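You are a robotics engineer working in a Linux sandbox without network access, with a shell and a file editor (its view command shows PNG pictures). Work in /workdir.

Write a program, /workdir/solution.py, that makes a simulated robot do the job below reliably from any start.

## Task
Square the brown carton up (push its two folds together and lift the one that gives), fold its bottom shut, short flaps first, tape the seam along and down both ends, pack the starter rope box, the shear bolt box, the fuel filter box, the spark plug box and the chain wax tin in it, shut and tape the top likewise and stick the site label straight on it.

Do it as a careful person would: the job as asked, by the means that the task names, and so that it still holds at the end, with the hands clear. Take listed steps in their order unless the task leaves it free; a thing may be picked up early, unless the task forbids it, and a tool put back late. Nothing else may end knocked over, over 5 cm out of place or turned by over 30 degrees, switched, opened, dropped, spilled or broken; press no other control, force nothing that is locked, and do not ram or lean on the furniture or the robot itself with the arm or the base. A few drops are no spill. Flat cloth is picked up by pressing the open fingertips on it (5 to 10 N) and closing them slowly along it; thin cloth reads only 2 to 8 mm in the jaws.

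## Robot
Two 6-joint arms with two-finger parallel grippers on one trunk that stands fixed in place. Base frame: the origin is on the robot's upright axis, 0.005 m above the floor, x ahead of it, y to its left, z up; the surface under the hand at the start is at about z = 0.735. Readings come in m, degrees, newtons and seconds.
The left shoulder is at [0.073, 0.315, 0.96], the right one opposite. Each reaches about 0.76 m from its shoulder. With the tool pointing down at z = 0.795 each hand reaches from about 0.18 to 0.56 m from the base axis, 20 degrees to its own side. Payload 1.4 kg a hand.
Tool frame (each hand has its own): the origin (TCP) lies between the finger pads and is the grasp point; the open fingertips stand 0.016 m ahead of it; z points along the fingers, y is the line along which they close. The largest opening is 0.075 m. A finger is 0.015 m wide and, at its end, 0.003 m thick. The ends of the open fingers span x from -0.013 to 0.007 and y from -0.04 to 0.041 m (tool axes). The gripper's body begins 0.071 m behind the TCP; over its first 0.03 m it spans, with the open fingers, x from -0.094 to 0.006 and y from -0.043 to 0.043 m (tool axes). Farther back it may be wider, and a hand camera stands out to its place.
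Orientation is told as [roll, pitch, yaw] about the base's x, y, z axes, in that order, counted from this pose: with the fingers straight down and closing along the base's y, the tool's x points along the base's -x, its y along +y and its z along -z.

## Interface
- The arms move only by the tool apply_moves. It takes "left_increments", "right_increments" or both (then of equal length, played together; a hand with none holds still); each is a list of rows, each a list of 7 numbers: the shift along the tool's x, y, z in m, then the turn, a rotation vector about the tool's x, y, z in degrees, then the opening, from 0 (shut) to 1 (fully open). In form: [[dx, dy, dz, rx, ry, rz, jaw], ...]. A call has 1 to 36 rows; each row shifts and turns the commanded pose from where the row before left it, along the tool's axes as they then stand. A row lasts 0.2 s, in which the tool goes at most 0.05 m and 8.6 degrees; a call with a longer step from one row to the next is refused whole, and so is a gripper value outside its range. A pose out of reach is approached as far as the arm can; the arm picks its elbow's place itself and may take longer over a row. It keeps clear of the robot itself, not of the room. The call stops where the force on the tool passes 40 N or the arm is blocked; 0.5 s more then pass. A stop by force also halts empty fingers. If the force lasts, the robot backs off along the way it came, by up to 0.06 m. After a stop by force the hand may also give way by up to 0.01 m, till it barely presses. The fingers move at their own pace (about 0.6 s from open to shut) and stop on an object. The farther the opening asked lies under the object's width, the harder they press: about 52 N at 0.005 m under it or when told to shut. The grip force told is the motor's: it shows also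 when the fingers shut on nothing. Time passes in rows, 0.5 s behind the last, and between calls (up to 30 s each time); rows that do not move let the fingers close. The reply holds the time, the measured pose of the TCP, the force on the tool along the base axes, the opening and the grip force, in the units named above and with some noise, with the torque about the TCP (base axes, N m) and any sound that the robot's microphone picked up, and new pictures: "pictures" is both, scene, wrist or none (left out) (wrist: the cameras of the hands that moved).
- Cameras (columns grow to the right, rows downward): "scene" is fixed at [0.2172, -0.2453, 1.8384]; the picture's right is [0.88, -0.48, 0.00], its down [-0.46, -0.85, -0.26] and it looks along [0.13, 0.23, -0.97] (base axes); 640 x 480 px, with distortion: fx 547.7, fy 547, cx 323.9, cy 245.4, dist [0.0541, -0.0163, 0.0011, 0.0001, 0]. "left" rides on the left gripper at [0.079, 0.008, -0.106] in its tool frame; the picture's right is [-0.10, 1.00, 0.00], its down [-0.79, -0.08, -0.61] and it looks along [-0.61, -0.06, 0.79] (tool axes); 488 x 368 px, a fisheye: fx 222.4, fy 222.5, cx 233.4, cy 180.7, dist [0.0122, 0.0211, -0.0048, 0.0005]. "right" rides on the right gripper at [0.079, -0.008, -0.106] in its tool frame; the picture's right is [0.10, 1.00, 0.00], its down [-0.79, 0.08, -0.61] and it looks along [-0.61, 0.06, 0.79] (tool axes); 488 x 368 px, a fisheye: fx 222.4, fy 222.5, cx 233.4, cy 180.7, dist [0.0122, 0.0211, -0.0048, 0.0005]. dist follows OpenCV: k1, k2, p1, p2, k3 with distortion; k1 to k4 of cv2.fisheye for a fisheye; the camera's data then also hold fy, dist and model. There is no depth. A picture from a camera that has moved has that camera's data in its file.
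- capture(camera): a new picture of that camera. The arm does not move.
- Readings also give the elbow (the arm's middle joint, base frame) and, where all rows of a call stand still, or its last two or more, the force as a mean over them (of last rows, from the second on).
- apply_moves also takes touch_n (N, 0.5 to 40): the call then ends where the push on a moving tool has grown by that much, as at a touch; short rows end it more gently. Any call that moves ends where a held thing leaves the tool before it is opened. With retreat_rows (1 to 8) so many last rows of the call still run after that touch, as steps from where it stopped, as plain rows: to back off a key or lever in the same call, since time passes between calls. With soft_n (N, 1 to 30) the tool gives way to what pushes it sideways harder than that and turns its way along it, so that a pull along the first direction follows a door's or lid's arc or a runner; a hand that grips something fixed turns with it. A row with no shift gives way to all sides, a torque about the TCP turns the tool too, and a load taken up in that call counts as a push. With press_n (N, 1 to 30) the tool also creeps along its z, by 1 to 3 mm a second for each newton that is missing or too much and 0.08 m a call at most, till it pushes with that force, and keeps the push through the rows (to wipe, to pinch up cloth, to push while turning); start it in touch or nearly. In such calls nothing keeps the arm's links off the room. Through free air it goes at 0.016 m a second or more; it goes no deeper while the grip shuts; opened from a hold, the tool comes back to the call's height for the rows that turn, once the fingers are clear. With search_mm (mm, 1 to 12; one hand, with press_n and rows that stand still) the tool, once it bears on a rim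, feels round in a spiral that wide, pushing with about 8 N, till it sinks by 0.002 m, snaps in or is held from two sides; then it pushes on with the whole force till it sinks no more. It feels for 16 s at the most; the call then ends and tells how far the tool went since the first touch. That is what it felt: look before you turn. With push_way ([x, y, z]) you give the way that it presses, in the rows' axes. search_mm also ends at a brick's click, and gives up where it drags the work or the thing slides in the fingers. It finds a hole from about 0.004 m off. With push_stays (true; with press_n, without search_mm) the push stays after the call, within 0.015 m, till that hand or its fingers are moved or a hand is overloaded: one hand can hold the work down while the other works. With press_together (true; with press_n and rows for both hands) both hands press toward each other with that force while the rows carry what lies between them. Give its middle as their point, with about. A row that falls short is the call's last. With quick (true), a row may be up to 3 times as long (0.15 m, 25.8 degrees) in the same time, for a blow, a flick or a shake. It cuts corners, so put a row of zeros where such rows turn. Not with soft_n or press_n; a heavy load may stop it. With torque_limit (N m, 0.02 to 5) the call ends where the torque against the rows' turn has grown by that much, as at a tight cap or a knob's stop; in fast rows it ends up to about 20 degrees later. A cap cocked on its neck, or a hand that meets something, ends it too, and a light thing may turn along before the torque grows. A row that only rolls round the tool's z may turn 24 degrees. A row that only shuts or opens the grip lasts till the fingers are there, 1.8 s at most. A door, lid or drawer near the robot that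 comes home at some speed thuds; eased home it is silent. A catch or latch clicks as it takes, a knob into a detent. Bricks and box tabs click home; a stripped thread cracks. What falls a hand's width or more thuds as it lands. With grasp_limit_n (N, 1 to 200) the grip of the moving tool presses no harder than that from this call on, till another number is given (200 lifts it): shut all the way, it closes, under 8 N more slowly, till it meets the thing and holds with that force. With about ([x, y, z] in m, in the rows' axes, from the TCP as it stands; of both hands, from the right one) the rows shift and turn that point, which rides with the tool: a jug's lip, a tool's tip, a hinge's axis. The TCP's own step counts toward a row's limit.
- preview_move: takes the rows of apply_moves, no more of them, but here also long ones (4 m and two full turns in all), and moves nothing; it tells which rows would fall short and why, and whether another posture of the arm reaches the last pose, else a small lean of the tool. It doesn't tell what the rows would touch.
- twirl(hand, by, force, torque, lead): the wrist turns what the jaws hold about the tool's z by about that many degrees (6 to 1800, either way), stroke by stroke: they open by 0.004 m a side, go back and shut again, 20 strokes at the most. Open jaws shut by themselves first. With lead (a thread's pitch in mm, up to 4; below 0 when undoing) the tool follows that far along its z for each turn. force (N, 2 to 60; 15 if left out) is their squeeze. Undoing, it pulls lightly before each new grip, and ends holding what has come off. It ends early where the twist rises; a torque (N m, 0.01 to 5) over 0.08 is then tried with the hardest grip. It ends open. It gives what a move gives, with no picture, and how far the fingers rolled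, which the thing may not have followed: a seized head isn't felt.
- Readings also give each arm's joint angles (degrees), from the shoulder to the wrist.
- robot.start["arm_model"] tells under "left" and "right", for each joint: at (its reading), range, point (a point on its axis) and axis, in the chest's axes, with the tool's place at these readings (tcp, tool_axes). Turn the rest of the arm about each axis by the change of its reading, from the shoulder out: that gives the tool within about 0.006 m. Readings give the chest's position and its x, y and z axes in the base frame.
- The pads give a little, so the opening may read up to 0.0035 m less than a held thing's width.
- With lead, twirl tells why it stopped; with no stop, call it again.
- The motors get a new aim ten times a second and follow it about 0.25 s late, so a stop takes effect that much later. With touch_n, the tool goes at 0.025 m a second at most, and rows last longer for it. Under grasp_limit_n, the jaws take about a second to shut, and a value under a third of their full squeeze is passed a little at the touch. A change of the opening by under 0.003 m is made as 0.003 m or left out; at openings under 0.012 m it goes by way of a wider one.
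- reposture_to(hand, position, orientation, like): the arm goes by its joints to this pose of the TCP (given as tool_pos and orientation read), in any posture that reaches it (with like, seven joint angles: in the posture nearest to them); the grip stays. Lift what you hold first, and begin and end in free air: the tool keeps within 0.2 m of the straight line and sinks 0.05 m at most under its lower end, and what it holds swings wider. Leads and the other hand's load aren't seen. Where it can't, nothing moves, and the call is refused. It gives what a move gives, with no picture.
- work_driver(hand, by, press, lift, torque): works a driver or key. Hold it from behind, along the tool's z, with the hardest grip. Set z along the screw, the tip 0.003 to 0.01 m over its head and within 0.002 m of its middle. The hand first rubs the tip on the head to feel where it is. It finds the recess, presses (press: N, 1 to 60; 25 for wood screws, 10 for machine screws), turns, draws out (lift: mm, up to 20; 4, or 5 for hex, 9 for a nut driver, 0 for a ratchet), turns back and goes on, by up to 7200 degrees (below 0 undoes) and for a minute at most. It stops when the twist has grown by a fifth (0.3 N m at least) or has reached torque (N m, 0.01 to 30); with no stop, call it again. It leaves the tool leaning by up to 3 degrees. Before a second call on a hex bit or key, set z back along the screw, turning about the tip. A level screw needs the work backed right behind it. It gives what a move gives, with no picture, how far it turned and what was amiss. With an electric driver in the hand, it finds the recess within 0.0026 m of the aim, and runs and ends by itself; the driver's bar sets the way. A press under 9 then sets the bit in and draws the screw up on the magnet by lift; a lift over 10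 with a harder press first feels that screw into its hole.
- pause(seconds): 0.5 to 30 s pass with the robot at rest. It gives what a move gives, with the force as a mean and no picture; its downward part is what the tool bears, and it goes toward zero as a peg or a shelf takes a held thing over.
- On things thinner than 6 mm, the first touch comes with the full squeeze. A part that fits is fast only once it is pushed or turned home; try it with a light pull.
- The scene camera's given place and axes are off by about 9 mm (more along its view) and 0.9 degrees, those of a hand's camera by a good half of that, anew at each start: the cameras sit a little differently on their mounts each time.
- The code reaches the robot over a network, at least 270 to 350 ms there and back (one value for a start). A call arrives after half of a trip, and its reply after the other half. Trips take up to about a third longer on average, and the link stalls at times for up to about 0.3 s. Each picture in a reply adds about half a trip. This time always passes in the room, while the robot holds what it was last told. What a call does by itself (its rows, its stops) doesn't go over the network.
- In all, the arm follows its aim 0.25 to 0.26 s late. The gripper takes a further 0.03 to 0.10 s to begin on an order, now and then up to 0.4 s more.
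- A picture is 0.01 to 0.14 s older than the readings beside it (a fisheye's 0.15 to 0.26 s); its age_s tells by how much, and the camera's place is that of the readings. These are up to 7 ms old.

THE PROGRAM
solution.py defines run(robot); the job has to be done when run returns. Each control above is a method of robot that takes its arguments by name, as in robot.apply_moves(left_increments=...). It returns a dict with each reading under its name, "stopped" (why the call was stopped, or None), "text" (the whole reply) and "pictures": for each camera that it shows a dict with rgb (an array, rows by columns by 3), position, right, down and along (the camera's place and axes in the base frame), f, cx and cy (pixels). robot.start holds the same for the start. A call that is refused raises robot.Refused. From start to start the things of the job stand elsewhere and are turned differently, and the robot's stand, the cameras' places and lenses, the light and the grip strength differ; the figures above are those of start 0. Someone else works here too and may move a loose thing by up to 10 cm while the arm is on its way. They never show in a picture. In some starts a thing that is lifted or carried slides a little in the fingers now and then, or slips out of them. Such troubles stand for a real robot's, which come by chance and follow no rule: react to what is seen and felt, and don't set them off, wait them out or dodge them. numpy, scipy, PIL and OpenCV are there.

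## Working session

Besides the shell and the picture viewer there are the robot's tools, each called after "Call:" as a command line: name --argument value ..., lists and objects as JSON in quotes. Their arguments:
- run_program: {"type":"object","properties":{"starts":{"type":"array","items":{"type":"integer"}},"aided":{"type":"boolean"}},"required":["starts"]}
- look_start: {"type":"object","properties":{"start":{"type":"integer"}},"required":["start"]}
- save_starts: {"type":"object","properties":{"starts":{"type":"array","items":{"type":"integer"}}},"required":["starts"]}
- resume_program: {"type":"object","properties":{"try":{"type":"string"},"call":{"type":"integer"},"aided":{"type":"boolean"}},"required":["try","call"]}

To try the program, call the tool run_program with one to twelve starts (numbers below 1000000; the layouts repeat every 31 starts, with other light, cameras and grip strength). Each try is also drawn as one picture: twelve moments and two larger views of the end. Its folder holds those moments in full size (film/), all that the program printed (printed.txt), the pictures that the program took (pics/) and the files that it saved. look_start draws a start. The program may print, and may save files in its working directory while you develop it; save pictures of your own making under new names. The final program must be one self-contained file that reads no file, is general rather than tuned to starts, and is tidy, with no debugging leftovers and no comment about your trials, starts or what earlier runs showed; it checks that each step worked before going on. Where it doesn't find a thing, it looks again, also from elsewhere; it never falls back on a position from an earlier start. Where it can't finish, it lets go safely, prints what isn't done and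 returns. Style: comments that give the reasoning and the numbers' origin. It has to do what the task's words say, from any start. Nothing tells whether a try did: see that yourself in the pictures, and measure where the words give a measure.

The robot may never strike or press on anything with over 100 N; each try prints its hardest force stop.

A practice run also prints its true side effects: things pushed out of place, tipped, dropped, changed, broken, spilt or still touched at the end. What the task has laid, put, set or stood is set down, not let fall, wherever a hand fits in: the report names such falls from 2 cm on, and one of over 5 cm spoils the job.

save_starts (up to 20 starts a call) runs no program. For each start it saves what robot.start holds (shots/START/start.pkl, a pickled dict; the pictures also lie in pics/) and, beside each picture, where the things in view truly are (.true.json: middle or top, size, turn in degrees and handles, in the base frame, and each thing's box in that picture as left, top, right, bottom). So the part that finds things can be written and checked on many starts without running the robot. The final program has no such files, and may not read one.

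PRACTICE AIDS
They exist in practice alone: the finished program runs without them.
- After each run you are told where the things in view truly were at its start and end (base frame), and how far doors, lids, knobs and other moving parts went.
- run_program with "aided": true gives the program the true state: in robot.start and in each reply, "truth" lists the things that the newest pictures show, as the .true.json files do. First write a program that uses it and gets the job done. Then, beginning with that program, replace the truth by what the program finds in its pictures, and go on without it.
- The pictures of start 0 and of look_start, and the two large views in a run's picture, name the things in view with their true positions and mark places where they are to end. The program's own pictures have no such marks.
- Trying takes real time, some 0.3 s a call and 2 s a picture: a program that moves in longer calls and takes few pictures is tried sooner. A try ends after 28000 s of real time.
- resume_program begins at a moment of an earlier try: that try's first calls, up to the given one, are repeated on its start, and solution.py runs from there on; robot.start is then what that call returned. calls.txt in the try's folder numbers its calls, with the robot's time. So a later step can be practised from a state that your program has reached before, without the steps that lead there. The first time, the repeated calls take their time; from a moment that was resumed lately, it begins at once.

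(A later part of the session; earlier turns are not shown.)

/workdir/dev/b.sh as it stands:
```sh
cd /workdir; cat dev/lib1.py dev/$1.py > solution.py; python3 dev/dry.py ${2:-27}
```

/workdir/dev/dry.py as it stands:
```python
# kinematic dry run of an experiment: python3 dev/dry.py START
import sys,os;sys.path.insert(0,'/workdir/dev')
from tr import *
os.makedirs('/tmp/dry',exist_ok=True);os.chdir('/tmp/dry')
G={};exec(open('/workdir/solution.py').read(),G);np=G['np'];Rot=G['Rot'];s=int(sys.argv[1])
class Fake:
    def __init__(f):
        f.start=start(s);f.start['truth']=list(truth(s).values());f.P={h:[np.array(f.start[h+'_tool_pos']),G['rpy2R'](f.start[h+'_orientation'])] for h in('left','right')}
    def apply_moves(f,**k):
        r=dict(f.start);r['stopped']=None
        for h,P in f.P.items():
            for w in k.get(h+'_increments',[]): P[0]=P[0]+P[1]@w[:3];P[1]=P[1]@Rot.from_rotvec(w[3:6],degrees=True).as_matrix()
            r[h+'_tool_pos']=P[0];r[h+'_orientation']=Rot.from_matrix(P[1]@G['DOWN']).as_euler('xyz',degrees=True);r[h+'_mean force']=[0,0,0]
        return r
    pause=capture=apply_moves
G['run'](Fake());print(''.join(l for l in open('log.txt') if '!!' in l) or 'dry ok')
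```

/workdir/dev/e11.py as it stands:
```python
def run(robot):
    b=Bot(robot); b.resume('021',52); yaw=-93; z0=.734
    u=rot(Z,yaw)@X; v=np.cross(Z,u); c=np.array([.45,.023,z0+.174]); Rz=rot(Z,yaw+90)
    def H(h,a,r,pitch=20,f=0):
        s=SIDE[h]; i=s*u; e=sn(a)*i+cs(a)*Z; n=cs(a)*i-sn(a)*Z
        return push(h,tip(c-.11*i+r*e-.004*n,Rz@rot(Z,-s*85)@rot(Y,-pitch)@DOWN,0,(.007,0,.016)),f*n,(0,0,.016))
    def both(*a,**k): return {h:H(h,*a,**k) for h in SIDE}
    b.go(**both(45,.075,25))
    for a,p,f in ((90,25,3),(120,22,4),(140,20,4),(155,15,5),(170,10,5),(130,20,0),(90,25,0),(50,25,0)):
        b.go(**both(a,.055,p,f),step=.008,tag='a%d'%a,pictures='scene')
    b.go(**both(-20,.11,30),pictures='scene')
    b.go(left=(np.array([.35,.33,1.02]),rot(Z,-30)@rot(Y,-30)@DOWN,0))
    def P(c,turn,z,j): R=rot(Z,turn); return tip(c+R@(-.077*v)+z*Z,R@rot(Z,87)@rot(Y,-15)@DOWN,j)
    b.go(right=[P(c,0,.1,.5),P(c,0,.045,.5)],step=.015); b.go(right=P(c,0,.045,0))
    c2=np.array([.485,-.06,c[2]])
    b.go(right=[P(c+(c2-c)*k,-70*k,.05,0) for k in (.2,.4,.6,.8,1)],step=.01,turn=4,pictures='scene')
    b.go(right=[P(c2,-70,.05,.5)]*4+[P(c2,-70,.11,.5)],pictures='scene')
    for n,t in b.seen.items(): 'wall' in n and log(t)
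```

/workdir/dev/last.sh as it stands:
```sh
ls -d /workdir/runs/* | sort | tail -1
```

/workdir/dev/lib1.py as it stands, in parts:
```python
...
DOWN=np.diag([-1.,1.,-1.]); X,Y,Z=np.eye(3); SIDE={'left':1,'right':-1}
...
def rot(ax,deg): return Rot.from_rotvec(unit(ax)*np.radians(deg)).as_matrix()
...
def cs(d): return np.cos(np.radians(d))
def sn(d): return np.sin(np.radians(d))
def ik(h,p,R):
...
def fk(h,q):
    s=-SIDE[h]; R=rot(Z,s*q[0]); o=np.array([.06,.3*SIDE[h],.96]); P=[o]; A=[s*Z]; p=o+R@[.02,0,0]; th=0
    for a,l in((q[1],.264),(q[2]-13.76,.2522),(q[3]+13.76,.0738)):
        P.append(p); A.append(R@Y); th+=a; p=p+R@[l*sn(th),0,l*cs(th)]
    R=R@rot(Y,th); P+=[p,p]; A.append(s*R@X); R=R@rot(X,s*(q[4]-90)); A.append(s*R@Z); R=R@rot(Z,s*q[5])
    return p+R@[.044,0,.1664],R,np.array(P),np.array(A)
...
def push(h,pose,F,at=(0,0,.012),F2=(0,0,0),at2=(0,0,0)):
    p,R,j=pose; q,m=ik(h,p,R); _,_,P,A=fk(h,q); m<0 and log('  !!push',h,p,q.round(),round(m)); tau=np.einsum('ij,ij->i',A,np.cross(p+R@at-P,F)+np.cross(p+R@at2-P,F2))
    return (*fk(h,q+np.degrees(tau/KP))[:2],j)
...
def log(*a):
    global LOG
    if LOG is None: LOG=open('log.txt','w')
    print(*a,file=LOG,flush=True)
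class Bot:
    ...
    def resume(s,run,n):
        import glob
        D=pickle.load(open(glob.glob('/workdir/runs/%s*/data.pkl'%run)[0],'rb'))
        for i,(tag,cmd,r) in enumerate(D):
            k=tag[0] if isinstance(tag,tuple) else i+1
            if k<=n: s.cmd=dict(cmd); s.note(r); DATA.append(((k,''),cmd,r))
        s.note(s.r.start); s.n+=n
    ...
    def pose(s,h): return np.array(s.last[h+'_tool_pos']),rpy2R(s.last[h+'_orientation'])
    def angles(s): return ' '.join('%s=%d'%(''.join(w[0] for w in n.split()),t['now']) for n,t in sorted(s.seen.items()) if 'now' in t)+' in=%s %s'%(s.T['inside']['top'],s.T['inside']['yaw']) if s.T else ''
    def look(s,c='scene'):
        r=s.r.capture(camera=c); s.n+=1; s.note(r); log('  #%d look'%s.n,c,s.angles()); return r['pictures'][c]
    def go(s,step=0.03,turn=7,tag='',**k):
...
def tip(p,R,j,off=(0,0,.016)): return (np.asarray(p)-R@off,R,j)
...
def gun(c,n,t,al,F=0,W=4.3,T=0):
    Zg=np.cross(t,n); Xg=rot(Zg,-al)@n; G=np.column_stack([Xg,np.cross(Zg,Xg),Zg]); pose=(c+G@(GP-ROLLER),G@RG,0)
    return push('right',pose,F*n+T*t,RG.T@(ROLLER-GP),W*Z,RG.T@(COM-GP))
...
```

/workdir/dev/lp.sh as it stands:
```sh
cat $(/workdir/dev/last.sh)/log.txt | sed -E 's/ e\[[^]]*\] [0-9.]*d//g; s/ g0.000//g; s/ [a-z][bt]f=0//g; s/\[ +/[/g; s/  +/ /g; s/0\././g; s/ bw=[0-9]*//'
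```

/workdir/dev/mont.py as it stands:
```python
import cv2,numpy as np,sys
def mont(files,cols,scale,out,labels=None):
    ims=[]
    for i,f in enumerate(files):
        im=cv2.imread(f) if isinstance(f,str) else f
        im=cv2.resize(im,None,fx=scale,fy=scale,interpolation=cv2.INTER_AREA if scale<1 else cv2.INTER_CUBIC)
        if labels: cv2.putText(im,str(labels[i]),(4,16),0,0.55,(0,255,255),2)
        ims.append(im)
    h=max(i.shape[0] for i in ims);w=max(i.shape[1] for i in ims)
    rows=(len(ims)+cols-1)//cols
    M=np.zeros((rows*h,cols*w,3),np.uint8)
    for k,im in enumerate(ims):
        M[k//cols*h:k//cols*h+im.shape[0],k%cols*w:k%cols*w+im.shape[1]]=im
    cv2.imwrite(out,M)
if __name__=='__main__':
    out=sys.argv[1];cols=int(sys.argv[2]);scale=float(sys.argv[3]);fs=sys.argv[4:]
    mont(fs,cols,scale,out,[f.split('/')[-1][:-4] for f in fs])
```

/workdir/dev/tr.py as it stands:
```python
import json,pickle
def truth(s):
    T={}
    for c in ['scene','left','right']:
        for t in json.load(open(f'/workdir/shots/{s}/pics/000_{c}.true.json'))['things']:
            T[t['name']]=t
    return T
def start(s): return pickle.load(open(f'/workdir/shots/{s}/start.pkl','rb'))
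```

View /workdir/v/a.png

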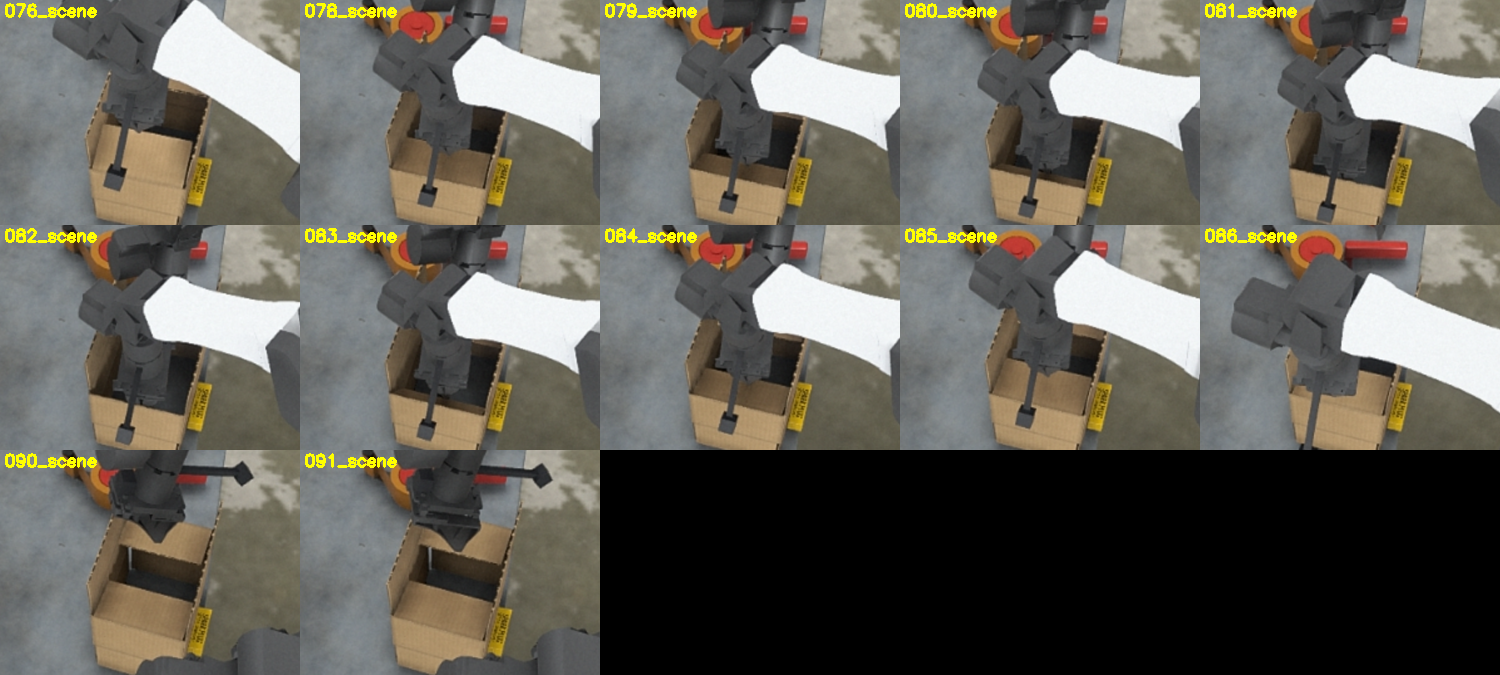

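```bash
cd /workdir
cat > dev/e12.py <<'EOF'
def run(robot):
    b=Bot(robot); b.resume('022',63); yaw=-93; z0=.734
    u=rot(Z,yaw)@X; v=np.cross(Z,u); c=np.array([.45,.023,z0+.174]); Rz=rot(Z,yaw+90)
    def P(c,turn,z,j): R=rot(Z,turn); return tip(c+R@(-.077*v+.02*u)+z*Z,R@rot(Z,87)@rot(Y,-35)@DOWN,j)
    b.go(right=[P(c,0,.1,.5),P(c,0,.045,.5)],step=.015); b.go(right=P(c,0,.045,0))
    c2=np.array([.475,-.06,c[2]])
    b.go(right=[P(c+(c2-c)*k,-70*k,.05,0) for k in (.2,.4,.6,.8,1)],step=.01,turn=4,pictures='scene')
    b.go(right=[P(c2,-70,.05,.5)]*4+[P(c2,-70,.11,.5)],pictures='scene')
    b.go(right=(np.array([.38,-.27,1.04]),rot(Z,70)@rot(Y,-45)@DOWN,0),pictures='scene')
    for n,t in b.seen.items(): 'wall' in n and log(t)
EOF
dev/b.sh e12
```

```text
dry ok
```

Call:
resume_program --try "022_start27" --call 63 --aided true

```text
start 27: the program ran to its end; ended at 162 s after 5 calls; force stops 0; side effects: sp plug on the floor; picture: runs/023_start27/film.png
truly, at the start (base frame, m): brown carton middle [0.522, 0.052, 0.736], turned -84.0 degrees; starter rope box middle [0.53, 0.295, 0.746], turned -68.0 degrees; brown carton inside top [0.478, 0.047, 0.813], turned -84.0 degrees; shear bolt box middle [0.501, 0.492, 0.749], turned 57.0 degrees; fuel filter box middle [0.413, 0.349, 0.753], turned -27.0 degrees; spark plug box middle [0.375, 0.026, 0.747], turned 103.0 degrees; chain wax tin middle [0.483, -0.448, 0.752], turned -67.0 degrees; site label middle [0.669, 0.297, 0.809], turned -93.0 degrees; red tape gun middle [0.55, -0.296, 0.763], turned 11.0 degrees; brown carton right bottom flap middle [0.457, -0.141, 0.739], turned to -0.0 degrees (shut 90.0, open 0.0); brown carton back bottom flap middle [0.449, -0.106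, 0.745], turned to 0.0 degrees (shut 90.0, open 0.0); brown carton right wall middle [0.542, -0.132, 0.739], turned to 2.0 degrees (shut 90.0, open 0.0); brown carton back wall middle [0.538, -0.097, 0.745], turned to 178.0 degrees (shut 90.0, open 0.0)
truly, at the end (base frame, m): brown carton middle [0.451, 0.022, 0.861], turned -162.0 degrees; starter rope box middle [0.517, 0.29, 0.746], turned -69.0 degrees; brown carton inside top [0.475, -0.051, 0.905], turned -162.0 degrees; shear bolt box middle [0.501, 0.492, 0.749], turned 57.0 degrees; fuel filter box middle [0.413, 0.349, 0.753], turned -27.0 degrees; spark plug box middle [0.297, 0.184, 0.007], turned 50.0 degrees; chain wax tin middle [0.483, -0.448, 0.752], turned -67.0 degrees; site label middle [0.669, 0.297, 0.809], turned -93.0 degrees; brown carton back bottom flap middle [0.494, -0.126, 0.95], turned to -1.3 degrees (shut 90.0, open 0.0); brown carton right bottom flap middle [0.403, -0.075, 0.907], turned to 90.7 degrees (shut 90.0, open 0.0); brown carton right wall middle [0.366, -0.086, 0.861], turned to 88.2 degrees (shut 90.0, open 0.0); brown carton back wall middle [0.494, -0.125, 0.861], turned to 91.8 degrees (shut 90.0, open 0.0); brown carton right top flap middle [0.366, -0.086, 0.776], turned to 0.0 degrees (shut 90.0, open 0.0); brown carton front bottom flap middle [0.451, 0.022, 0.95], turned to 1.0 degrees (shut 90.0, open 0.0); brown carton back top flap middle [0.494, -0.124, 0.772], turned to 1.2 degrees (shut 90.0, open 0.0); brown carton left bottom flap middle [0.542, -0.028, 0.904], turned to 95.4 degrees (shut 90.0, open 0.0)
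truly, parts that move: brown carton right bottom flap turns from 90 (shut) to 0 (open) degrees: -0 at the start, -0 to 166.8 on the way, 90.7 at the end; brown carton back bottom flap turns from 90 (shut) to 0 (open) degrees: 0 at the start, -1.4 to 0 on the way, -1.3 at the end; brown carton right wall turns from 90 (shut) to 0 (open) degrees: 2 at the start, 2 to 91.9 on the way, 88.2 at the end; brown carton back wall turns from 90 (shut) to 0 (open) degrees: 178 at the start, 88.1 to 178 on the way, 91.8 at the end; brown carton left bottom flap turns from 90 (shut) to 0 (open) degrees: 70.8 at the start, 70.8 to 170.3 on the way, 95.4 at the end; brown carton front bottom flap turns from 90 (shut) to 0 (open) degrees: -1.5 at the start, -1.5 to 1.8 on the way, 1 at the end; brown carton left wall turns from 90 (shut) to 0 (open) degrees: 91.9 at the start, 88.2 to 91.9 on the way, 88.2 at the end; brown carton left top flap turns from 90 (shut) to 0 (open) degrees: -0 at the start, -0 to -0 on the way, -0 at the end
```

```bash
cd /workdir && dev/lp.sh
```

```text
#64 t=150 |r p[.371 . .972] F[3 1 1] g.038 
#65 t=152 |r p[.371 . .972] F[2 0 0] g.003 {'heard': 'thud'} 
#66 t=156 |r p[.424 .008 .982] F[-1 -2 -1] g.003 bbf=-1 ftf=1 lbf=95 lw=89 rbf=90 rw=89 in=[.477, -.054, .911] -162.0
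#67 t=159 |r p[.423 .003 1.039] F[-3 -4 -3] g.038 bbf=-1 fbf=1 ftf=1 lbf=95 lw=88 rbf=90 rw=88 in=[.475, -.051, .905] -162.0
#68 t=162 |r p[.38 -.273 1.026] F[-2 2 -2] bbf=-1 btf=1 fbf=1 lbf=95 rbf=90 rw=88 in=[.475, -.051, .905] -162.0
{'name': 'brown carton right wall', 'centre': [.366, -.086, .861], 'moves': 'turns', 'axis': [.0, .0, 1.0], 'pivot': [.347, -.013, .861], 'now': 88.2, 'shut_open': [9.0, .0]}
{'name': 'brown carton back wall', 'centre': [.494, -.125, .861], 'moves': 'turns', 'axis': [.0, .0, 1.0], 'pivot': [.389, -.157, .861], 'now': 91.8, 'shut_open': [9.0, .0]}
```

```bash
cd /workdir
cat > dev/e13.py <<'EOF'
def run(robot):
    b=Bot(robot); b.resume('023',68); z0=.734
    t=-rot(Z,18)@X; w=rot(Z,18)@Y; c=np.array([.4725,-.0515,z0+.1775])
    def H(h,a,r,pitch=45,f=0,along=0):
        s=SIDE[h]; i=-s*w; e=sn(a)*i+cs(a)*Z; n=cs(a)*i-sn(a)*Z
        return push(h,tip(c+along*t-.075*i+r*e-.004*n,rot(Z,18-s*90)@rot(Y,-pitch)@DOWN,0,(.0,0,.016)),f*n,(0,0,.016))
    def both(*a,**k): return {h:H(h,*a,**k) for h in SIDE}
    b.go(**both(-35,.07))
    for a,f in ((0,2),(20,5),(45,6),(70,6),(90,7)):
        b.go(**both(a,.048,45,f),step=.008,tag='a%d'%a,pictures='scene')
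    b.go(right=[H('right',a,.055) for a in (70,40,10)]+[H('right',-30,.13)],step=.01,tag='rel',pictures='scene')
    G=rot(Z,11); o=np.array([.55,-.296,.763]); p=o+G@GP; R=G@RG
    b.go(right=[(p+.22*Z,R,.7),(p+.08*Z,R,.7)],tag='above')
    b.go(right=(p-.005*Z,R,.7),step=.015,tag='down')
    b.go(right=(None,None,0),tag='shut')
    s=c+.016*Z-.06*t
    b.go(right=[(p+.25*Z,R,0),gun(s+.08*Z-.15*w,-Z,t,-55),gun(s+.08*Z-.02*w,-Z,t,-55)],tag='over',pictures='both'); log(b.T['red tape gun'])
    b.go(right=[gun(s+.02*Z-.01*w,-Z,t,-55,3),gun(s,-Z,t,-55,6),gun(s,-Z,t,-55,10)],step=.008,tag='press',pictures='both'); log(b.T['red tape gun'])
    b.go(right=[gun(s+.05*t,-Z,t,-55,10,T=2)],left=(None,None,None),step=.006,tag='pull',pictures='both'); log(b.T['red tape gun'])
    b.go(right=[gun(s+.1*t,-Z,t,-55,10,T=2)],left=(None,None,None),step=.006,tag='pull',pictures='both'); log(b.T['red tape gun'])
EOF
dev/b.sh e13
```

```text
  !!push right [ 0.513 -0.175  0.978] [   5.   63.   14.  115.   46. -108.] -27
  !!IK right  9 10 [ 0.497 -0.176  0.97 ] [   5.   63.   14.  115.   46. -108.] -27
  !!push right [ 0.5   -0.137  0.971] [  10.   63.   14.  111.   46. -102.] -23
  !!IK right a0 0 7 [ 0.497 -0.169  0.97 ] [   6.   62.   17.  113.   46. -107.] -25
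  !!push right [ 0.495 -0.122  0.969] [ 12.  59.  22. 105.  45. -99.] -17
  !!IK right a20 0 4 [ 0.492 -0.122  0.971] [  11.   61.   19.  109.   43. -101.] -21
  !!push right [ 0.49  -0.104  0.96 ] [ 14.  53.  36.  95.  45. -96.] -7
  !!IK right a45 0 4 [ 0.485 -0.099  0.964] [ 14.  58.  28. 102.  42. -98.] -14
  !!IK right a70 0 4 [ 0.481 -0.091  0.942] [ 16.  54.  39.  93.  44. -95.] -5
  !!push right [ 0.489 -0.103  0.968] [ 14.  54.  32.  98.  45. -95.] -10
  !!push right [ 0.497 -0.128  0.978] [  11.   63.   14.  111.   45. -100.] -23
  !!push right [ 0.52  -0.199  1.033] [   2.   59.   14.  123.   47. -112.] -52
  !!IK right rel 18 19 [ 0.476 -0.2    1.006] [   2.   59.   14.  123.   47. -112.] -35
  !!IK right above 0 19 [ 0.478 -0.209  1.005] [   1.   46.   38.  106.   46. -104.] -18
  !!IK right over 19 28 [ 0.454 -0.238  1.135] [-13.  30.  52.  88.  31.  21.] 0
```

```bash
cd /workdir && sed -i "s/rot(Z,18-s\*90)@rot(Y,-pitch)/rot(Z,-s*66)@rot(Y,-pitch)/; s/H('right',-30,.13)/H('right',-50,.09,along=.03)/; s/gun(s+.08\*Z-.15\*w,-Z,t,-55)/gun(s+.08*Z-.15*w+.02*t,-Z,t,-62)/" dev/e13.py && dev/b.sh e13
```

```text
dry ok
```

Call:
resume_program --try "023_start27" --call 68 --aided true

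```text
start 27: the program ran to its end; ended at 206 s after 14 calls; force stops 0; side effects: sp plug on the floor; sp gun is still touched; sp carton back bottom is still touched; sp carton front bottom is still touched; picture: runs/024_start27/film.png
truly, at the start (base frame, m): brown carton middle [0.522, 0.052, 0.736], turned -84.0 degrees; starter rope box middle [0.53, 0.295, 0.746], turned -68.0 degrees; brown carton inside top [0.478, 0.047, 0.813], turned -84.0 degrees; shear bolt box middle [0.501, 0.492, 0.749], turned 57.0 degrees; fuel filter box middle [0.413, 0.349, 0.753], turned -27.0 degrees; spark plug box middle [0.375, 0.026, 0.747], turned 103.0 degrees; chain wax tin middle [0.483, -0.448, 0.752], turned -67.0 degrees; site label middle [0.669, 0.297, 0.809], turned -93.0 degrees; red tape gun middle [0.55, -0.296, 0.763], turned 11.0 degrees; brown carton right bottom flap middle [0.457, -0.141, 0.739], turned to -0.0 degrees (shut 90.0, open 0.0); brown carton back bottom flap middle [0.449, -0.106, 0.745], turned to 0.0 degrees (shut 90.0, open 0.0); brown carton right wall middle [0.542, -0.132, 0.739], turned to 2.0 degrees (shut 90.0, open 0.0); brown carton back wall middle [0.538, -0.097, 0.745], turned to 178.0 degrees (shut 90.0, open 0.0)
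truly, at the end (base frame, m): brown carton middle [0.366, -0.067, 0.861], turned -163.0 degrees; starter rope box middle [0.517, 0.29, 0.746], turned -69.0 degrees; shear bolt box middle [0.501, 0.492, 0.749], turned 57.0 degrees; fuel filter box middle [0.413, 0.349, 0.753], turned -27.0 degrees; spark plug box middle [0.297, 0.184, 0.007], turned 50.0 degrees; chain wax tin middle [0.483, -0.448, 0.752], turned -67.0 degrees; site label middle [0.669, 0.297, 0.809], turned -93.0 degrees; red tape gun middle [0.33, -0.119, 0.969], turned 11.0 degrees; brown carton front bottom flap middle [0.365, -0.068, 0.95], turned to 1.5 degrees (shut 90.0, open 0.0); brown carton right bottom flap middle [0.313, -0.164, 0.887], turned to 121.8 degrees (shut 90.0, open 0.0); brown carton left wall middle [0.496, -0.107, 0.862], turned to 90.3 degrees (shut 90.0, open 0.0); brown carton left bottom flap middle [0.459, -0.119, 0.905], turned to 95.4 degrees (shut 90.0, open 0.0); brown carton back bottom flap middle [0.403, -0.187, 0.938], turned to 46.1 degrees (shut 90.0, open 0.0); brown carton front top flap middle [0.367, -0.067, 0.772], turned to -0.7 degrees (shut 90.0, open 0.0); brown carton right wall middle [0.282, -0.174, 0.86], turned to 90.3 degrees (shut 90.0, open 0.0); brown carton left top flap middle [0.497, -0.107, 0.777], turned to -0.0 degrees (shut 90.0, open 0.0)
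truly, parts that move: brown carton right bottom flap turns from 90 (shut) to 0 (open) degrees: -0 at the start, -0 to 131.5 on the way, 121.8 at the end; brown carton back bottom flap turns from 90 (shut) to 0 (open) degrees: 0 at the start, -1.4 to 90.3 on the way, 46.1 at the end; brown carton right wall turns from 90 (shut) to 0 (open) degrees: 2 at the start, 2 to 90.3 on the way, 90.3 at the end; brown carton back wall turns from 90 (shut) to 0 (open) degrees: 178 at the start, 90.2 to 178 on the way, 92.6 at the end; brown carton front bottom flap turns from 90 (shut) to 0 (open) degrees: -1.5 at the start, -1.5 to 9.7 on the way, 1.5 at the end; brown carton right top flap turns from 90 (shut) to 0 (open) degrees: 0 at the start, 0 to 0 on the way, 0 at the end; brown carton left bottom flap turns from 90 (shut) to 0 (open) degrees: 95.6 at the start, 95.3 to 95.6 on the way, 95.4 at the end; brown carton left wall turns from 90 (shut) to 0 (open) degrees: 89.8 at the start, 87.4 to 90.3 on the way, 90.3 at the end
```

```bash
cd /workdir && dev/lp.sh | sed -E "s/'(name|size|box|handles)': ('[^']*'|\[+[^]]*\]+),? ?//g";  python3 dev/sm.py -p .45,-.05,.9 -w .5 -s 320 -n 5 -f 104 -c scene,left,right
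```

```text
#69 t=165 |l p[.425 .071 .968] F[-2 1 0] |r p[.499 -.173 .972] F[-4 0 -2] 
#70 a0 t=167 |l p[.441 .03 .963] F[-5 4 -3] |r p[.492 -.135 .966] F[2 -3 1] bbf=3 fbf=3 ftf=1 lbf=95 lw=87 rbf=90 rw=87 in=[.476, -.049, .905] -161.0
#71 a20 t=169 |l p[.44 .024 .95 ] F[-6 9 1] |r p[.491 -.126 .965] F[6 -6 3] bbf=13 fbf=7 lbf=95 lw=87 rbf=90 rw=87 in=[.477, -.05, .905] -16.0
#72 a45 t=171 |l p[.434 .021 .93 ] F[-7 11 2] |r p[.489 -.114 .958] F[6 -7 6] bbf=32 fbf=8 lbf=95 lw=87 rbf=90 rw=87 in=[.48, -.052, .905] -159.0
#73 a70 t=173 |l p[.435 .014 .924] F[-7 12 8] |r p[.486 -.108 .944] F[1 -8 8] bbf=64 fbf=9 ftf=-5 lbf=95 lw=87 rbf=90 rw=87 in=[.482, -.058, .905] -159.0
#74 a90 t=175 |l p[.438 .008 .922] F[-4 9 15] |r p[.487 -.109 .928] F[2 -7 11] bbf=90 fbf=8 ftf=-10 lbf=95 lw=87 rbf=90 rw=87 in=[.484, -.064, .904] -159.0
#75 rel t=180 |r p[.485 -.208 .965] F[-1 1 -1] bbf=47 fbf=4 ftf=-8 lbf=95 lw=87 rbf=90 rw=87 in=[.493, -.083, .905] -16.0
#76 above t=184 |r p[.505 -.314 .832] F[1 0 3] g.052 
#77 down t=186 |r p[.51 -.309 .755] F[-2 -1 4] g.052 
#78 shut t=187 |r p[.511 -.313 .754] F[-2 0 5] g.022 
#79 over t=194 |r p[.41 -.105 1.145] F[-2 0 -5] g.022 bbf=47 fbf=4 ftf=-8 lbf=95 lw=87 rbf=90 rw=87 in=[.494, -.085, .905] -16.0
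{'centre': [.462, -.1, 1.125], 'yaw': 19.0, 'tilt': 94, 'foot_top_z': [.981, 1.269], }
#80 press t=199 |r p[.391 -.087 1.009] F[0 0 -4] g.022 bbf=45 fbf=4 ftf=-8 lbf=95 lw=87 rbf=114 rw=87 in=[.494, -.085, .905] -161.0
{'centre': [.436, -.09, .975], 'yaw': 11.0, 'tilt': 90, 'foot_top_z': [.814, 1.137], }
#81 pull t=202 |l p[.439 -.004 .889] F[0 1 0] |r p[.337 -.102 1.002] F[3 0 -4] g.022 bbf=46 fbf=1 lbf=95 lw=89 rbf=131 rw=89 in=[.494, -.085, .905] -161.0
{'centre': [.378, -.104, .964], 'yaw': 11.0, 'tilt': 90, 'foot_top_z': [.8, 1.128], }
#82 pull t=206 |l p[.438 -.004 .888] F[0 0 1] |r p[.289 -.117 1.007] F[4 0 -3] g.022 bbf=46 fbf=1 lbf=95 lw=90 rbf=121 rw=90 in=[.494, -.085, .905] -161.0
{'centre': [.33, -.119, .969], 'yaw': 11.0, 'tilt': 90, 'foot_top_z': [.805, 1.133], }
```

View /workdir/v/a.png

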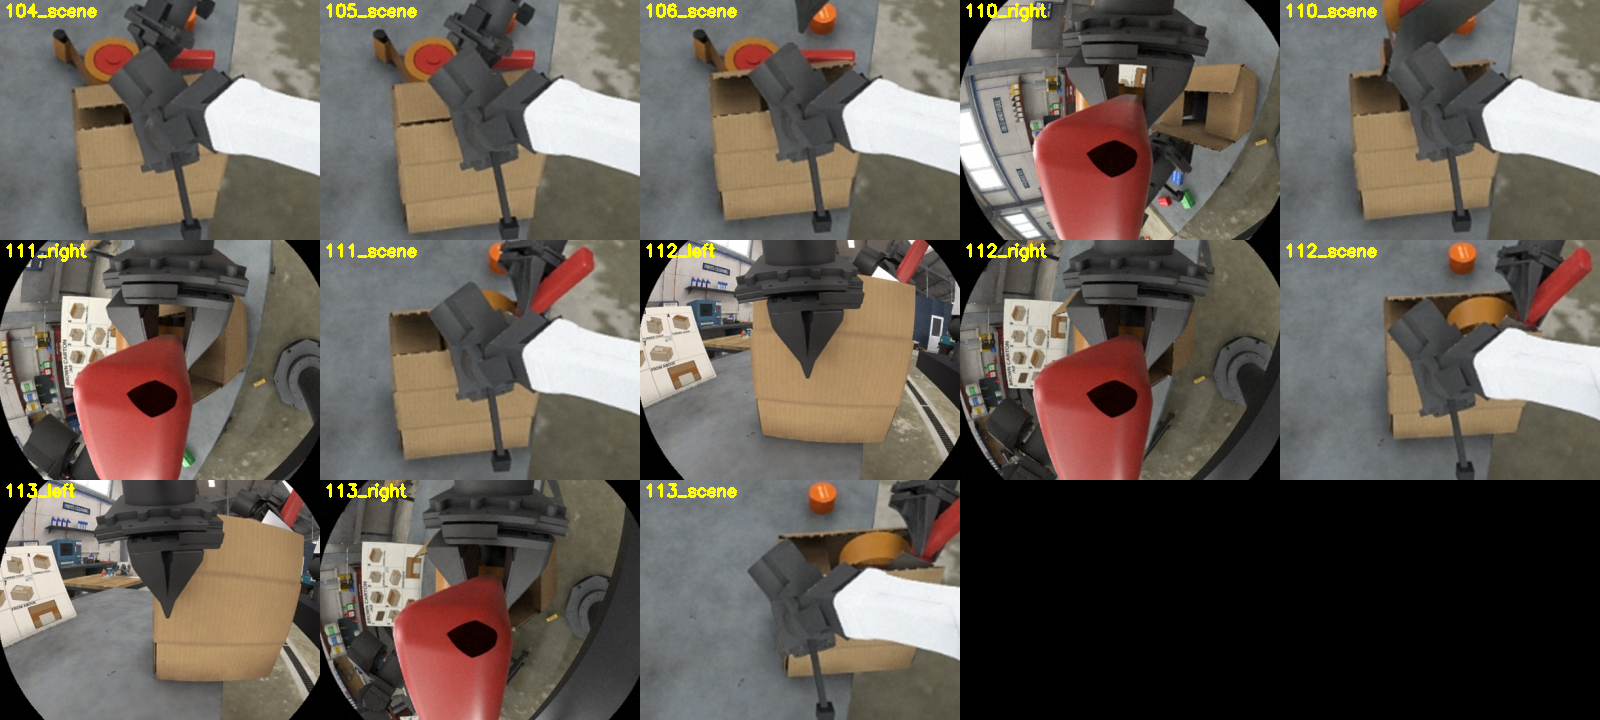

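```bash
cd /workdir && python3 - <<'EOF'
s=open('dev/lib1.py').read()
s=s.replace("    def look(s,","""    def jump(s,h,p,R):
        s.last=s.r.reposture_to(hand=h,position=[float(x) for x in p],orientation=[float(x) for x in Rot.from_matrix(R@DOWN).as_euler('xyz',degrees=True)]); s.n+=1; s.cmd[h]=(np.array(p),R,s.cmd[h][2]); log('#%d jump t=%.0f'%(s.n,s.last['t']),h,s.pose(h)[0]-p)
    def look(s,""").replace("BETA=40","BETA=30")
open('dev/lib1.py','w').write(s)
s=open('dev/dry.py').read().replace("pause=capture=","pause=capture=reposture_to=");open('dev/dry.py','w').write(s)
s=open('dev/e13.py').read()
s=s.replace("    b.go(**both(-35,.07))","    for h in SIDE: b.jump(h,*b.cmd[h][:2])\n    b.go(**both(-35,.08))")
s=s.replace("for a,f in ((0,2),(20,5),(45,6),(70,6),(90,7)):","for a,f,r in ((0,2,.064),(15,5,.064),(35,5,.06),(60,6,.055),(88,7,.048)):").replace("both(a,.048,45,f)","both(a,r,45,f)")
open('dev/e13.py','w').write(s)
EOF
cat > dev/lp.sh <<'EOF'
cat $(/workdir/dev/last.sh)/log.txt | sed -E 's/ e\[[^]]*\] [0-9.]*d//g; s/ g0.000//g; s/ [a-z][bt]f=-?[012]\b//g; s/\[ +/[/g; s/  +/ /g; s/\b0\././g; s/ [bl]w=[0-9]*//g' | sed -E "s/'(name|size|box|handles|moves|shut_open)': ('[^']*'|\[+[^]]*\]+),? ?//g"
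EOF
dev/b.sh e13
```

```text
  !!push right [ 0.411 -0.229  1.127] [-15.  31.  65. 108.  15.  -0.] -20
  !!IK right over 22 28 [ 0.412 -0.227  1.147] [-15.  30.  65. 108.  11.  -1.] -20
```

```bash
cd /workdir && cat >> dev/lib1.py <<'EOF'
def jpath(h,a,b):
    qa,qb=ik(h,*a[:2])[0],ik(h,*b[:2])[0]; n=int(abs(qb-qa).max()/5)+1
    return [(*fk(h,qa+(qb-qa)*k/n)[:2],b[2]) for k in range(n+1)]
EOF
sed -i 's/BETA=30/BETA=36/' dev/lib1.py; sed -i "s/b.go(right=\[(p+.25\*Z,R,0),gun(s+.08\*Z-.15\*w+.02\*t,-Z,t,-62),gun(s+.08\*Z-.02\*w,-Z,t,-55)\]/b.go(right=jpath('right',(p+.34*Z-.08*X,R,0),gun(s+.08*Z-.02*w,-Z,t,-55))/; s/p-.005\*Z/p-.000*Z/" dev/e13.py; dev/b.sh e13
```

```text
dry ok
```

Call:
resume_program --try "023_start27" --call 68 --aided true

```text
start 27: the program ran to its end; ended at 209 s after 16 calls; force stops 0; side effects: sp plug on the floor; sp gun is still touched; sp carton front bottom is still touched; picture: runs/025_start27/film.png
truly, at the start (base frame, m): brown carton middle [0.522, 0.052, 0.736], turned -84.0 degrees; starter rope box middle [0.53, 0.295, 0.746], turned -68.0 degrees; brown carton inside top [0.478, 0.047, 0.813], turned -84.0 degrees; shear bolt box middle [0.501, 0.492, 0.749], turned 57.0 degrees; fuel filter box middle [0.413, 0.349, 0.753], turned -27.0 degrees; spark plug box middle [0.375, 0.026, 0.747], turned 103.0 degrees; chain wax tin middle [0.483, -0.448, 0.752], turned -67.0 degrees; site label middle [0.669, 0.297, 0.809], turned -93.0 degrees; red tape gun middle [0.55, -0.296, 0.763], turned 11.0 degrees; brown carton right bottom flap middle [0.457, -0.141, 0.739], turned to -0.0 degrees (shut 90.0, open 0.0); brown carton back bottom flap middle [0.449, -0.106, 0.745], turned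 to 0.0 degrees (shut 90.0, open 0.0); brown carton right wall middle [0.542, -0.132, 0.739], turned to 2.0 degrees (shut 90.0, open 0.0); brown carton back wall middle [0.538, -0.097, 0.745], turned to 178.0 degrees (shut 90.0, open 0.0)
truly, at the end (base frame, m): brown carton middle [0.352, -0.061, 0.861], turned -166.0 degrees; starter rope box middle [0.517, 0.29, 0.746], turned -69.0 degrees; brown carton inside top [0.371, -0.136, 0.905], turned -166.0 degrees; shear bolt box middle [0.501, 0.492, 0.749], turned 57.0 degrees; fuel filter box middle [0.413, 0.349, 0.753], turned -27.0 degrees; spark plug box middle [0.297, 0.184, 0.007], turned 50.0 degrees; chain wax tin middle [0.483, -0.448, 0.752], turned -67.0 degrees; site label middle [0.669, 0.297, 0.809], turned -93.0 degrees; red tape gun middle [0.33, -0.105, 0.97], turned 3.0 degrees; brown carton front bottom flap middle [0.351, -0.062, 0.949], turned to 1.0 degrees (shut 90.0, open 0.0); brown carton right bottom flap middle [0.295, -0.157, 0.896], turned to 105.0 degrees (shut 90.0, open 0.0); brown carton left wall middle [0.477, -0.109, 0.863], turned to 87.5 degrees (shut 90.0, open 0.0); brown carton left bottom flap middle [0.439, -0.117, 0.905], turned to 95.6 degrees (shut 90.0, open 0.0); brown carton back bottom flap middle [0.376, -0.185, 0.937], turned to 47.3 degrees (shut 90.0, open 0.0); brown carton right wall middle [0.26, -0.164, 0.859], turned to 87.5 degrees (shut 90.0, open 0.0); brown carton front top flap middle [0.354, -0.061, 0.772], turned to -1.3 degrees (shut 90.0, open 0.0)
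truly, parts that move: brown carton right bottom flap turns from 90 (shut) to 0 (open) degrees: -0 at the start, -0 to 106.6 on the way, 105 at the end; brown carton back bottom flap turns from 90 (shut) to 0 (open) degrees: 0 at the start, -1.3 to 90.3 on the way, 47.3 at the end; brown carton right wall turns from 90 (shut) to 0 (open) degrees: 2 at the start, 2 to 88.2 on the way, 87.5 at the end; brown carton back wall turns from 90 (shut) to 0 (open) degrees: 178 at the start, 91.8 to 178 on the way, 92.6 at the end; brown carton right top flap turns from 90 (shut) to 0 (open) degrees: 0 at the start, 0 to 0 on the way, 0 at the end; brown carton front bottom flap turns from 90 (shut) to 0 (open) degrees: 1 at the start, 1 to 13.2 on the way, 1 at the end; brown carton back top flap turns from 90 (shut) to 0 (open) degrees: 1.2 at the start, 1.2 to 16.7 on the way, 16.7 at the end; brown carton left bottom flap turns from 90 (shut) to 0 (open) degrees: 95.4 at the start, 95.3 to 95.6 on the way, 95.6 at the end
```

```bash
cd /workdir && dev/lp.sh;  python3 dev/sm.py -p .45,-.05,.9 -w .5 -s 320 -n 5 -f 109 -c scene,left,right
```

```text
#69 jump t=163 left [.001 -.002 -.003]
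#70 jump t=164 right [.001 -.001 -.007]
#71 t=167 |l p[.425 .083 .983] F[-3 1 0] |r p[.502 -.181 .987] F[-4 1 -2] 
#72 a0 t=169 |l p[.443 .033 .99 ] F[-3 2 -1] |r p[.49 -.133 .984] F[4 -1 1] lbf=95 rbf=90 rw=87 in=[.475, -.046, .905] -161.0
#73 a15 t=171 |l p[.449 .021 .986] F[-6 8 -1] |r p[.485 -.121 .982] F[6 -5 3] bbf=12 fbf=13 lbf=95 rbf=90 rw=87 in=[.475, -.047, .905] -162.0
#74 a35 t=173 |l p[.447 .022 .959] F[-3 8 2] |r p[.485 -.112 .974] F[4 -6 3] bbf=25 fbf=12 lbf=95 rbf=90 rw=87 in=[.476, -.051, .905] -162.0
#75 a60 t=175 |l p[.444 .016 .933] F[-1 7 4] |r p[.481 -.101 .955] F[2 -5 6] bbf=56 fbf=8 lbf=95 rbf=90 rw=87 in=[.479, -.059, .905] -162.0
#76 a88 t=178 |l p[.447 .008 .924] F[-2 5 12] |r p[.482 -.103 .927] F[0 -3 8] bbf=90 btf=16 fbf=7 ftf=-4 lbf=95 rbf=90 rw=87 in=[.483, -.069, .904] -162.0
#77 rel t=183 |r p[.486 -.21 .973] F[0 0 -1] bbf=47 fbf=6 ftf=-3 lbf=95 rbf=90 rw=87 in=[.487, -.079, .905] -163.0
#78 above t=186 |r p[.507 -.322 .849] F[0 0 2] g0.052 
#79 down t=188 |r p[.508 -.323 .769] F[0 0 2] g0.052 
#80 shut t=190 |r p[.507 -.323 .768] F[0 1 1] g0.022 
#81 over t=196 |r p[.405 -.097 1.149] F[1 0 -2] g0.022 bbf=47 fbf=5 ftf=-3 lbf=95 rbf=90 rw=87 in=[.487, -.08, .905] -163.0
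{'centre': [.454, -.081, 1.13], 'yaw': 14.0, 'tilt': 88, 'foot_top_z': [.988, 1.272], }
#82 press t=202 |r p[.394 -.084 1.011] F[0 1 -4] g0.022 bbf=47 fbf=5 ftf=-3 lbf=95 rbf=106 rw=87 in=[.487, -.08, .905] -163.0
{'centre': [.437, -.075, .977], 'yaw': 4.0, 'tilt': 86, 'foot_top_z': [.814, 1.14], }
#83 pull t=205 |l p[.453 -.001 .924] F[-1 3 7] |r p[.345 -.098 1.006] F[4 0 -4] g0.022 bbf=47 fbf=5 ftf=-3 lbf=95 rw=87 in=[.487, -.08, .905] -163.0
{'centre': [.385, -.089, .97], 'yaw': 3.0, 'tilt': 85, 'foot_top_z': [.805, 1.135], }
#84 pull t=208 |l p[.444 .002 .898] F[0 1 2] |r p[.292 -.114 1.009] F[4 1 -2] g0.022 bbf=47 lbf=95 rbf=105 rw=87 in=[.371, -.136, .905] -166.0
{'centre': [.33, -.105, .97], 'yaw': 3.0, 'tilt': 86, 'foot_top_z': [.804, 1.136], }
```

View /workdir/v/a.png

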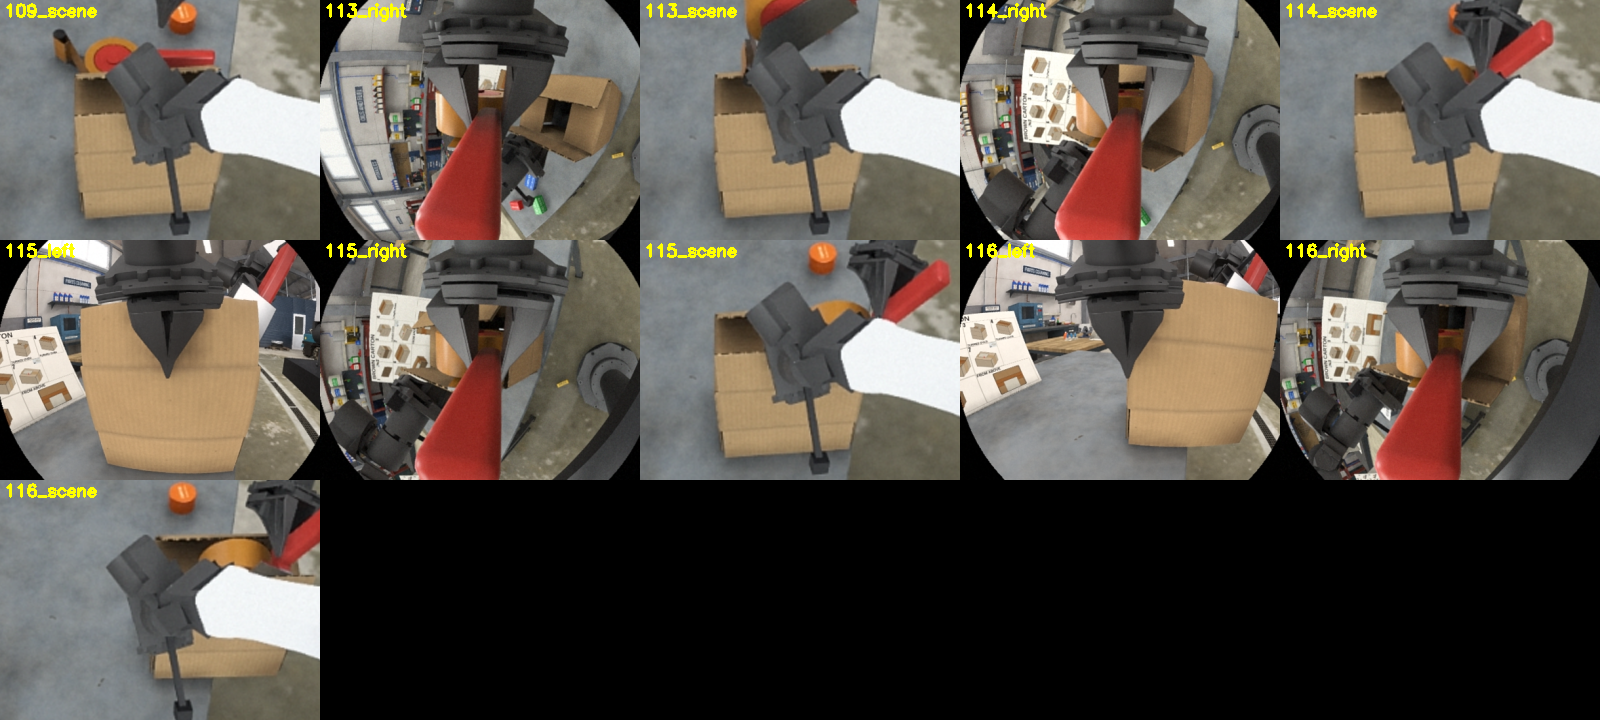

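```bash
cd /workdir
cat > dev/e13.py <<'EOF'
def run(robot):
    b=Bot(robot); b.resume('023',68); z0=.734
    t=-rot(Z,18)@X; w=rot(Z,18)@Y; c=np.array([.4725,-.0515,z0+.1775])
    def H(h,a,r,pitch=45,fh=0,fv=0,along=0):
        s=SIDE[h]; i=-s*w; e=sn(a)*i+cs(a)*Z; n=cs(a)*i-sn(a)*Z
        return push(h,tip(c+along*t-.075*i+r*e-.004*n,rot(Z,-s*70)@rot(Y,-pitch)@DOWN,0,(.0,0,.016)),fh*i-fv*Z,(0,0,.016))
    for h in SIDE: b.jump(h,*b.cmd[h][:2])
    b.go(left=H('left',-35,.07,55),right=H('right',-40,.07,28))
    P=((-10,.055,28,2,0),(10,.055,28,4.5,1.5),(35,.053,28,4,3.5),(60,.05,35,3,6),(88,.048,50,0,9))
    for a,r,p,fh,fv in P: b.go(right=H('right',a,r,p,fh,fv),left=H('left',-5,.05,55,fh),step=.008,tag='R%d'%a,pictures='scene')
    b.go(left=H('left',-25,.06,25))
    for a,r,p,fh,fv in P: b.go(left=H('left',a,r,p,fh,fv),right=H('right',88,.048,55,fh,9),step=.008,tag='L%d'%a,pictures='scene')
    b.go(right=[H('right',a,.055) for a in (70,40,10)]+[H('right',-50,.09,along=.03)],step=.01,tag='rel',pictures='scene')
    G=rot(Z,11); o=np.array([.55,-.296,.763]); p=o+G@GP; R=G@RG
    b.go(right=[(p+.22*Z,R,.7),(p+.08*Z,R,.7)],tag='above')
    b.go(right=(p-.004*Z,R,.7),step=.015,tag='down')
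    b.go(right=(None,None,0),tag='shut')
    s=c+.016*Z-.06*t
    b.go(right=jpath('right',(p+.34*Z-.08*X,R,0),gun(s+.08*Z-.02*w,-Z,t,-55)),tag='over',pictures='both'); log(b.T['red tape gun'])
    for n,t in b.seen.items(): 'wall' in n and log(t)
EOF
dev/b.sh e13
```

```text
dry ok
```

Call:
resume_program --try "023_start27" --call 68 --aided true

```text
start 27: the program ran to its end; ended at 210 s after 19 calls; force stops 0; side effects: sp plug on the floor; sp carton front bottom is still touched; sp gun is still touched; picture: runs/026_start27/film.png
truly, at the start (base frame, m): brown carton middle [0.522, 0.052, 0.736], turned -84.0 degrees; starter rope box middle [0.53, 0.295, 0.746], turned -68.0 degrees; brown carton inside top [0.478, 0.047, 0.813], turned -84.0 degrees; shear bolt box middle [0.501, 0.492, 0.749], turned 57.0 degrees; fuel filter box middle [0.413, 0.349, 0.753], turned -27.0 degrees; spark plug box middle [0.375, 0.026, 0.747], turned 103.0 degrees; chain wax tin middle [0.483, -0.448, 0.752], turned -67.0 degrees; site label middle [0.669, 0.297, 0.809], turned -93.0 degrees; red tape gun middle [0.55, -0.296, 0.763], turned 11.0 degrees; brown carton right bottom flap middle [0.457, -0.141, 0.739], turned to -0.0 degrees (shut 90.0, open 0.0); brown carton back bottom flap middle [0.449, -0.106, 0.745], turned to 0.0 degrees (shut 90.0, open 0.0); brown carton right wall middle [0.542, -0.132, 0.739], turned to 2.0 degrees (shut 90.0, open 0.0); brown carton back wall middle [0.538, -0.097, 0.745], turned to 178.0 degrees (shut 90.0, open 0.0)
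truly, at the end (base frame, m): brown carton middle [0.446, 0.052, 0.861], turned -167.0 degrees; starter rope box middle [0.517, 0.29, 0.746], turned -69.0 degrees; brown carton inside top [0.464, -0.022, 0.905], turned -167.0 degrees; shear bolt box middle [0.501, 0.492, 0.749], turned 57.0 degrees; fuel filter box middle [0.413, 0.349, 0.753], turned -27.0 degrees; spark plug box middle [0.297, 0.184, 0.007], turned 50.0 degrees; chain wax tin middle [0.483, -0.448, 0.752], turned -67.0 degrees; site label middle [0.669, 0.297, 0.809], turned -93.0 degrees; brown carton front bottom flap middle [0.455, 0.015, 0.911], turned to 90.4 degrees (shut 90.0, open 0.0); brown carton left bottom flap middle [0.532, -0.005, 0.904], turned to 95.3 degrees (shut 90.0, open 0.0); red tape gun middle [0.455, -0.083, 1.128], turned 15.0 degrees; brown carton right bottom flap middle [0.389, -0.041, 0.907], turned to 91.1 degrees (shut 90.0, open 0.0); brown carton back bottom flap middle [0.474, -0.096, 0.949], turned to 3.5 degrees (shut 90.0, open 0.0); brown carton back wall middle [0.475, -0.099, 0.861], turned to 92.6 degrees (shut 90.0, open 0.0); brown carton left wall middle [0.569, 0.002, 0.861], turned to 87.4 degrees (shut 90.0, open 0.0); brown carton right wall middle [0.352, -0.049, 0.861], turned to 87.4 degrees (shut 90.0, open 0.0)
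truly, parts that move: brown carton right bottom flap turns from 90 (shut) to 0 (open) degrees: -0 at the start, -0 to 91.1 on the way, 91.1 at the end; brown carton back bottom flap turns from 90 (shut) to 0 (open) degrees: 0 at the start, -1.3 to 16.2 on the way, 3.5 at the end; brown carton right wall turns from 90 (shut) to 0 (open) degrees: 2 at the start, 2 to 88.2 on the way, 87.4 at the end; brown carton back wall turns from 90 (shut) to 0 (open) degrees: 178 at the start, 91.8 to 178 on the way, 92.6 at the end; brown carton right top flap turns from 90 (shut) to 0 (open) degrees: 0 at the start, 0 to 0 on the way, 0 at the end; brown carton front bottom flap turns from 90 (shut) to 0 (open) degrees: 1 at the start, 1 to 90.4 on the way, 90.4 at the end; brown carton back top flap turns from 90 (shut) to 0 (open) degrees: 1.2 at the start, -2.7 to 3.3 on the way, 3.3 at the end; brown carton left bottom flap turns from 90 (shut) to 0 (open) degrees: 95.4 at the start, 95.3 to 95.4 on the way, 95.3 at the end
```

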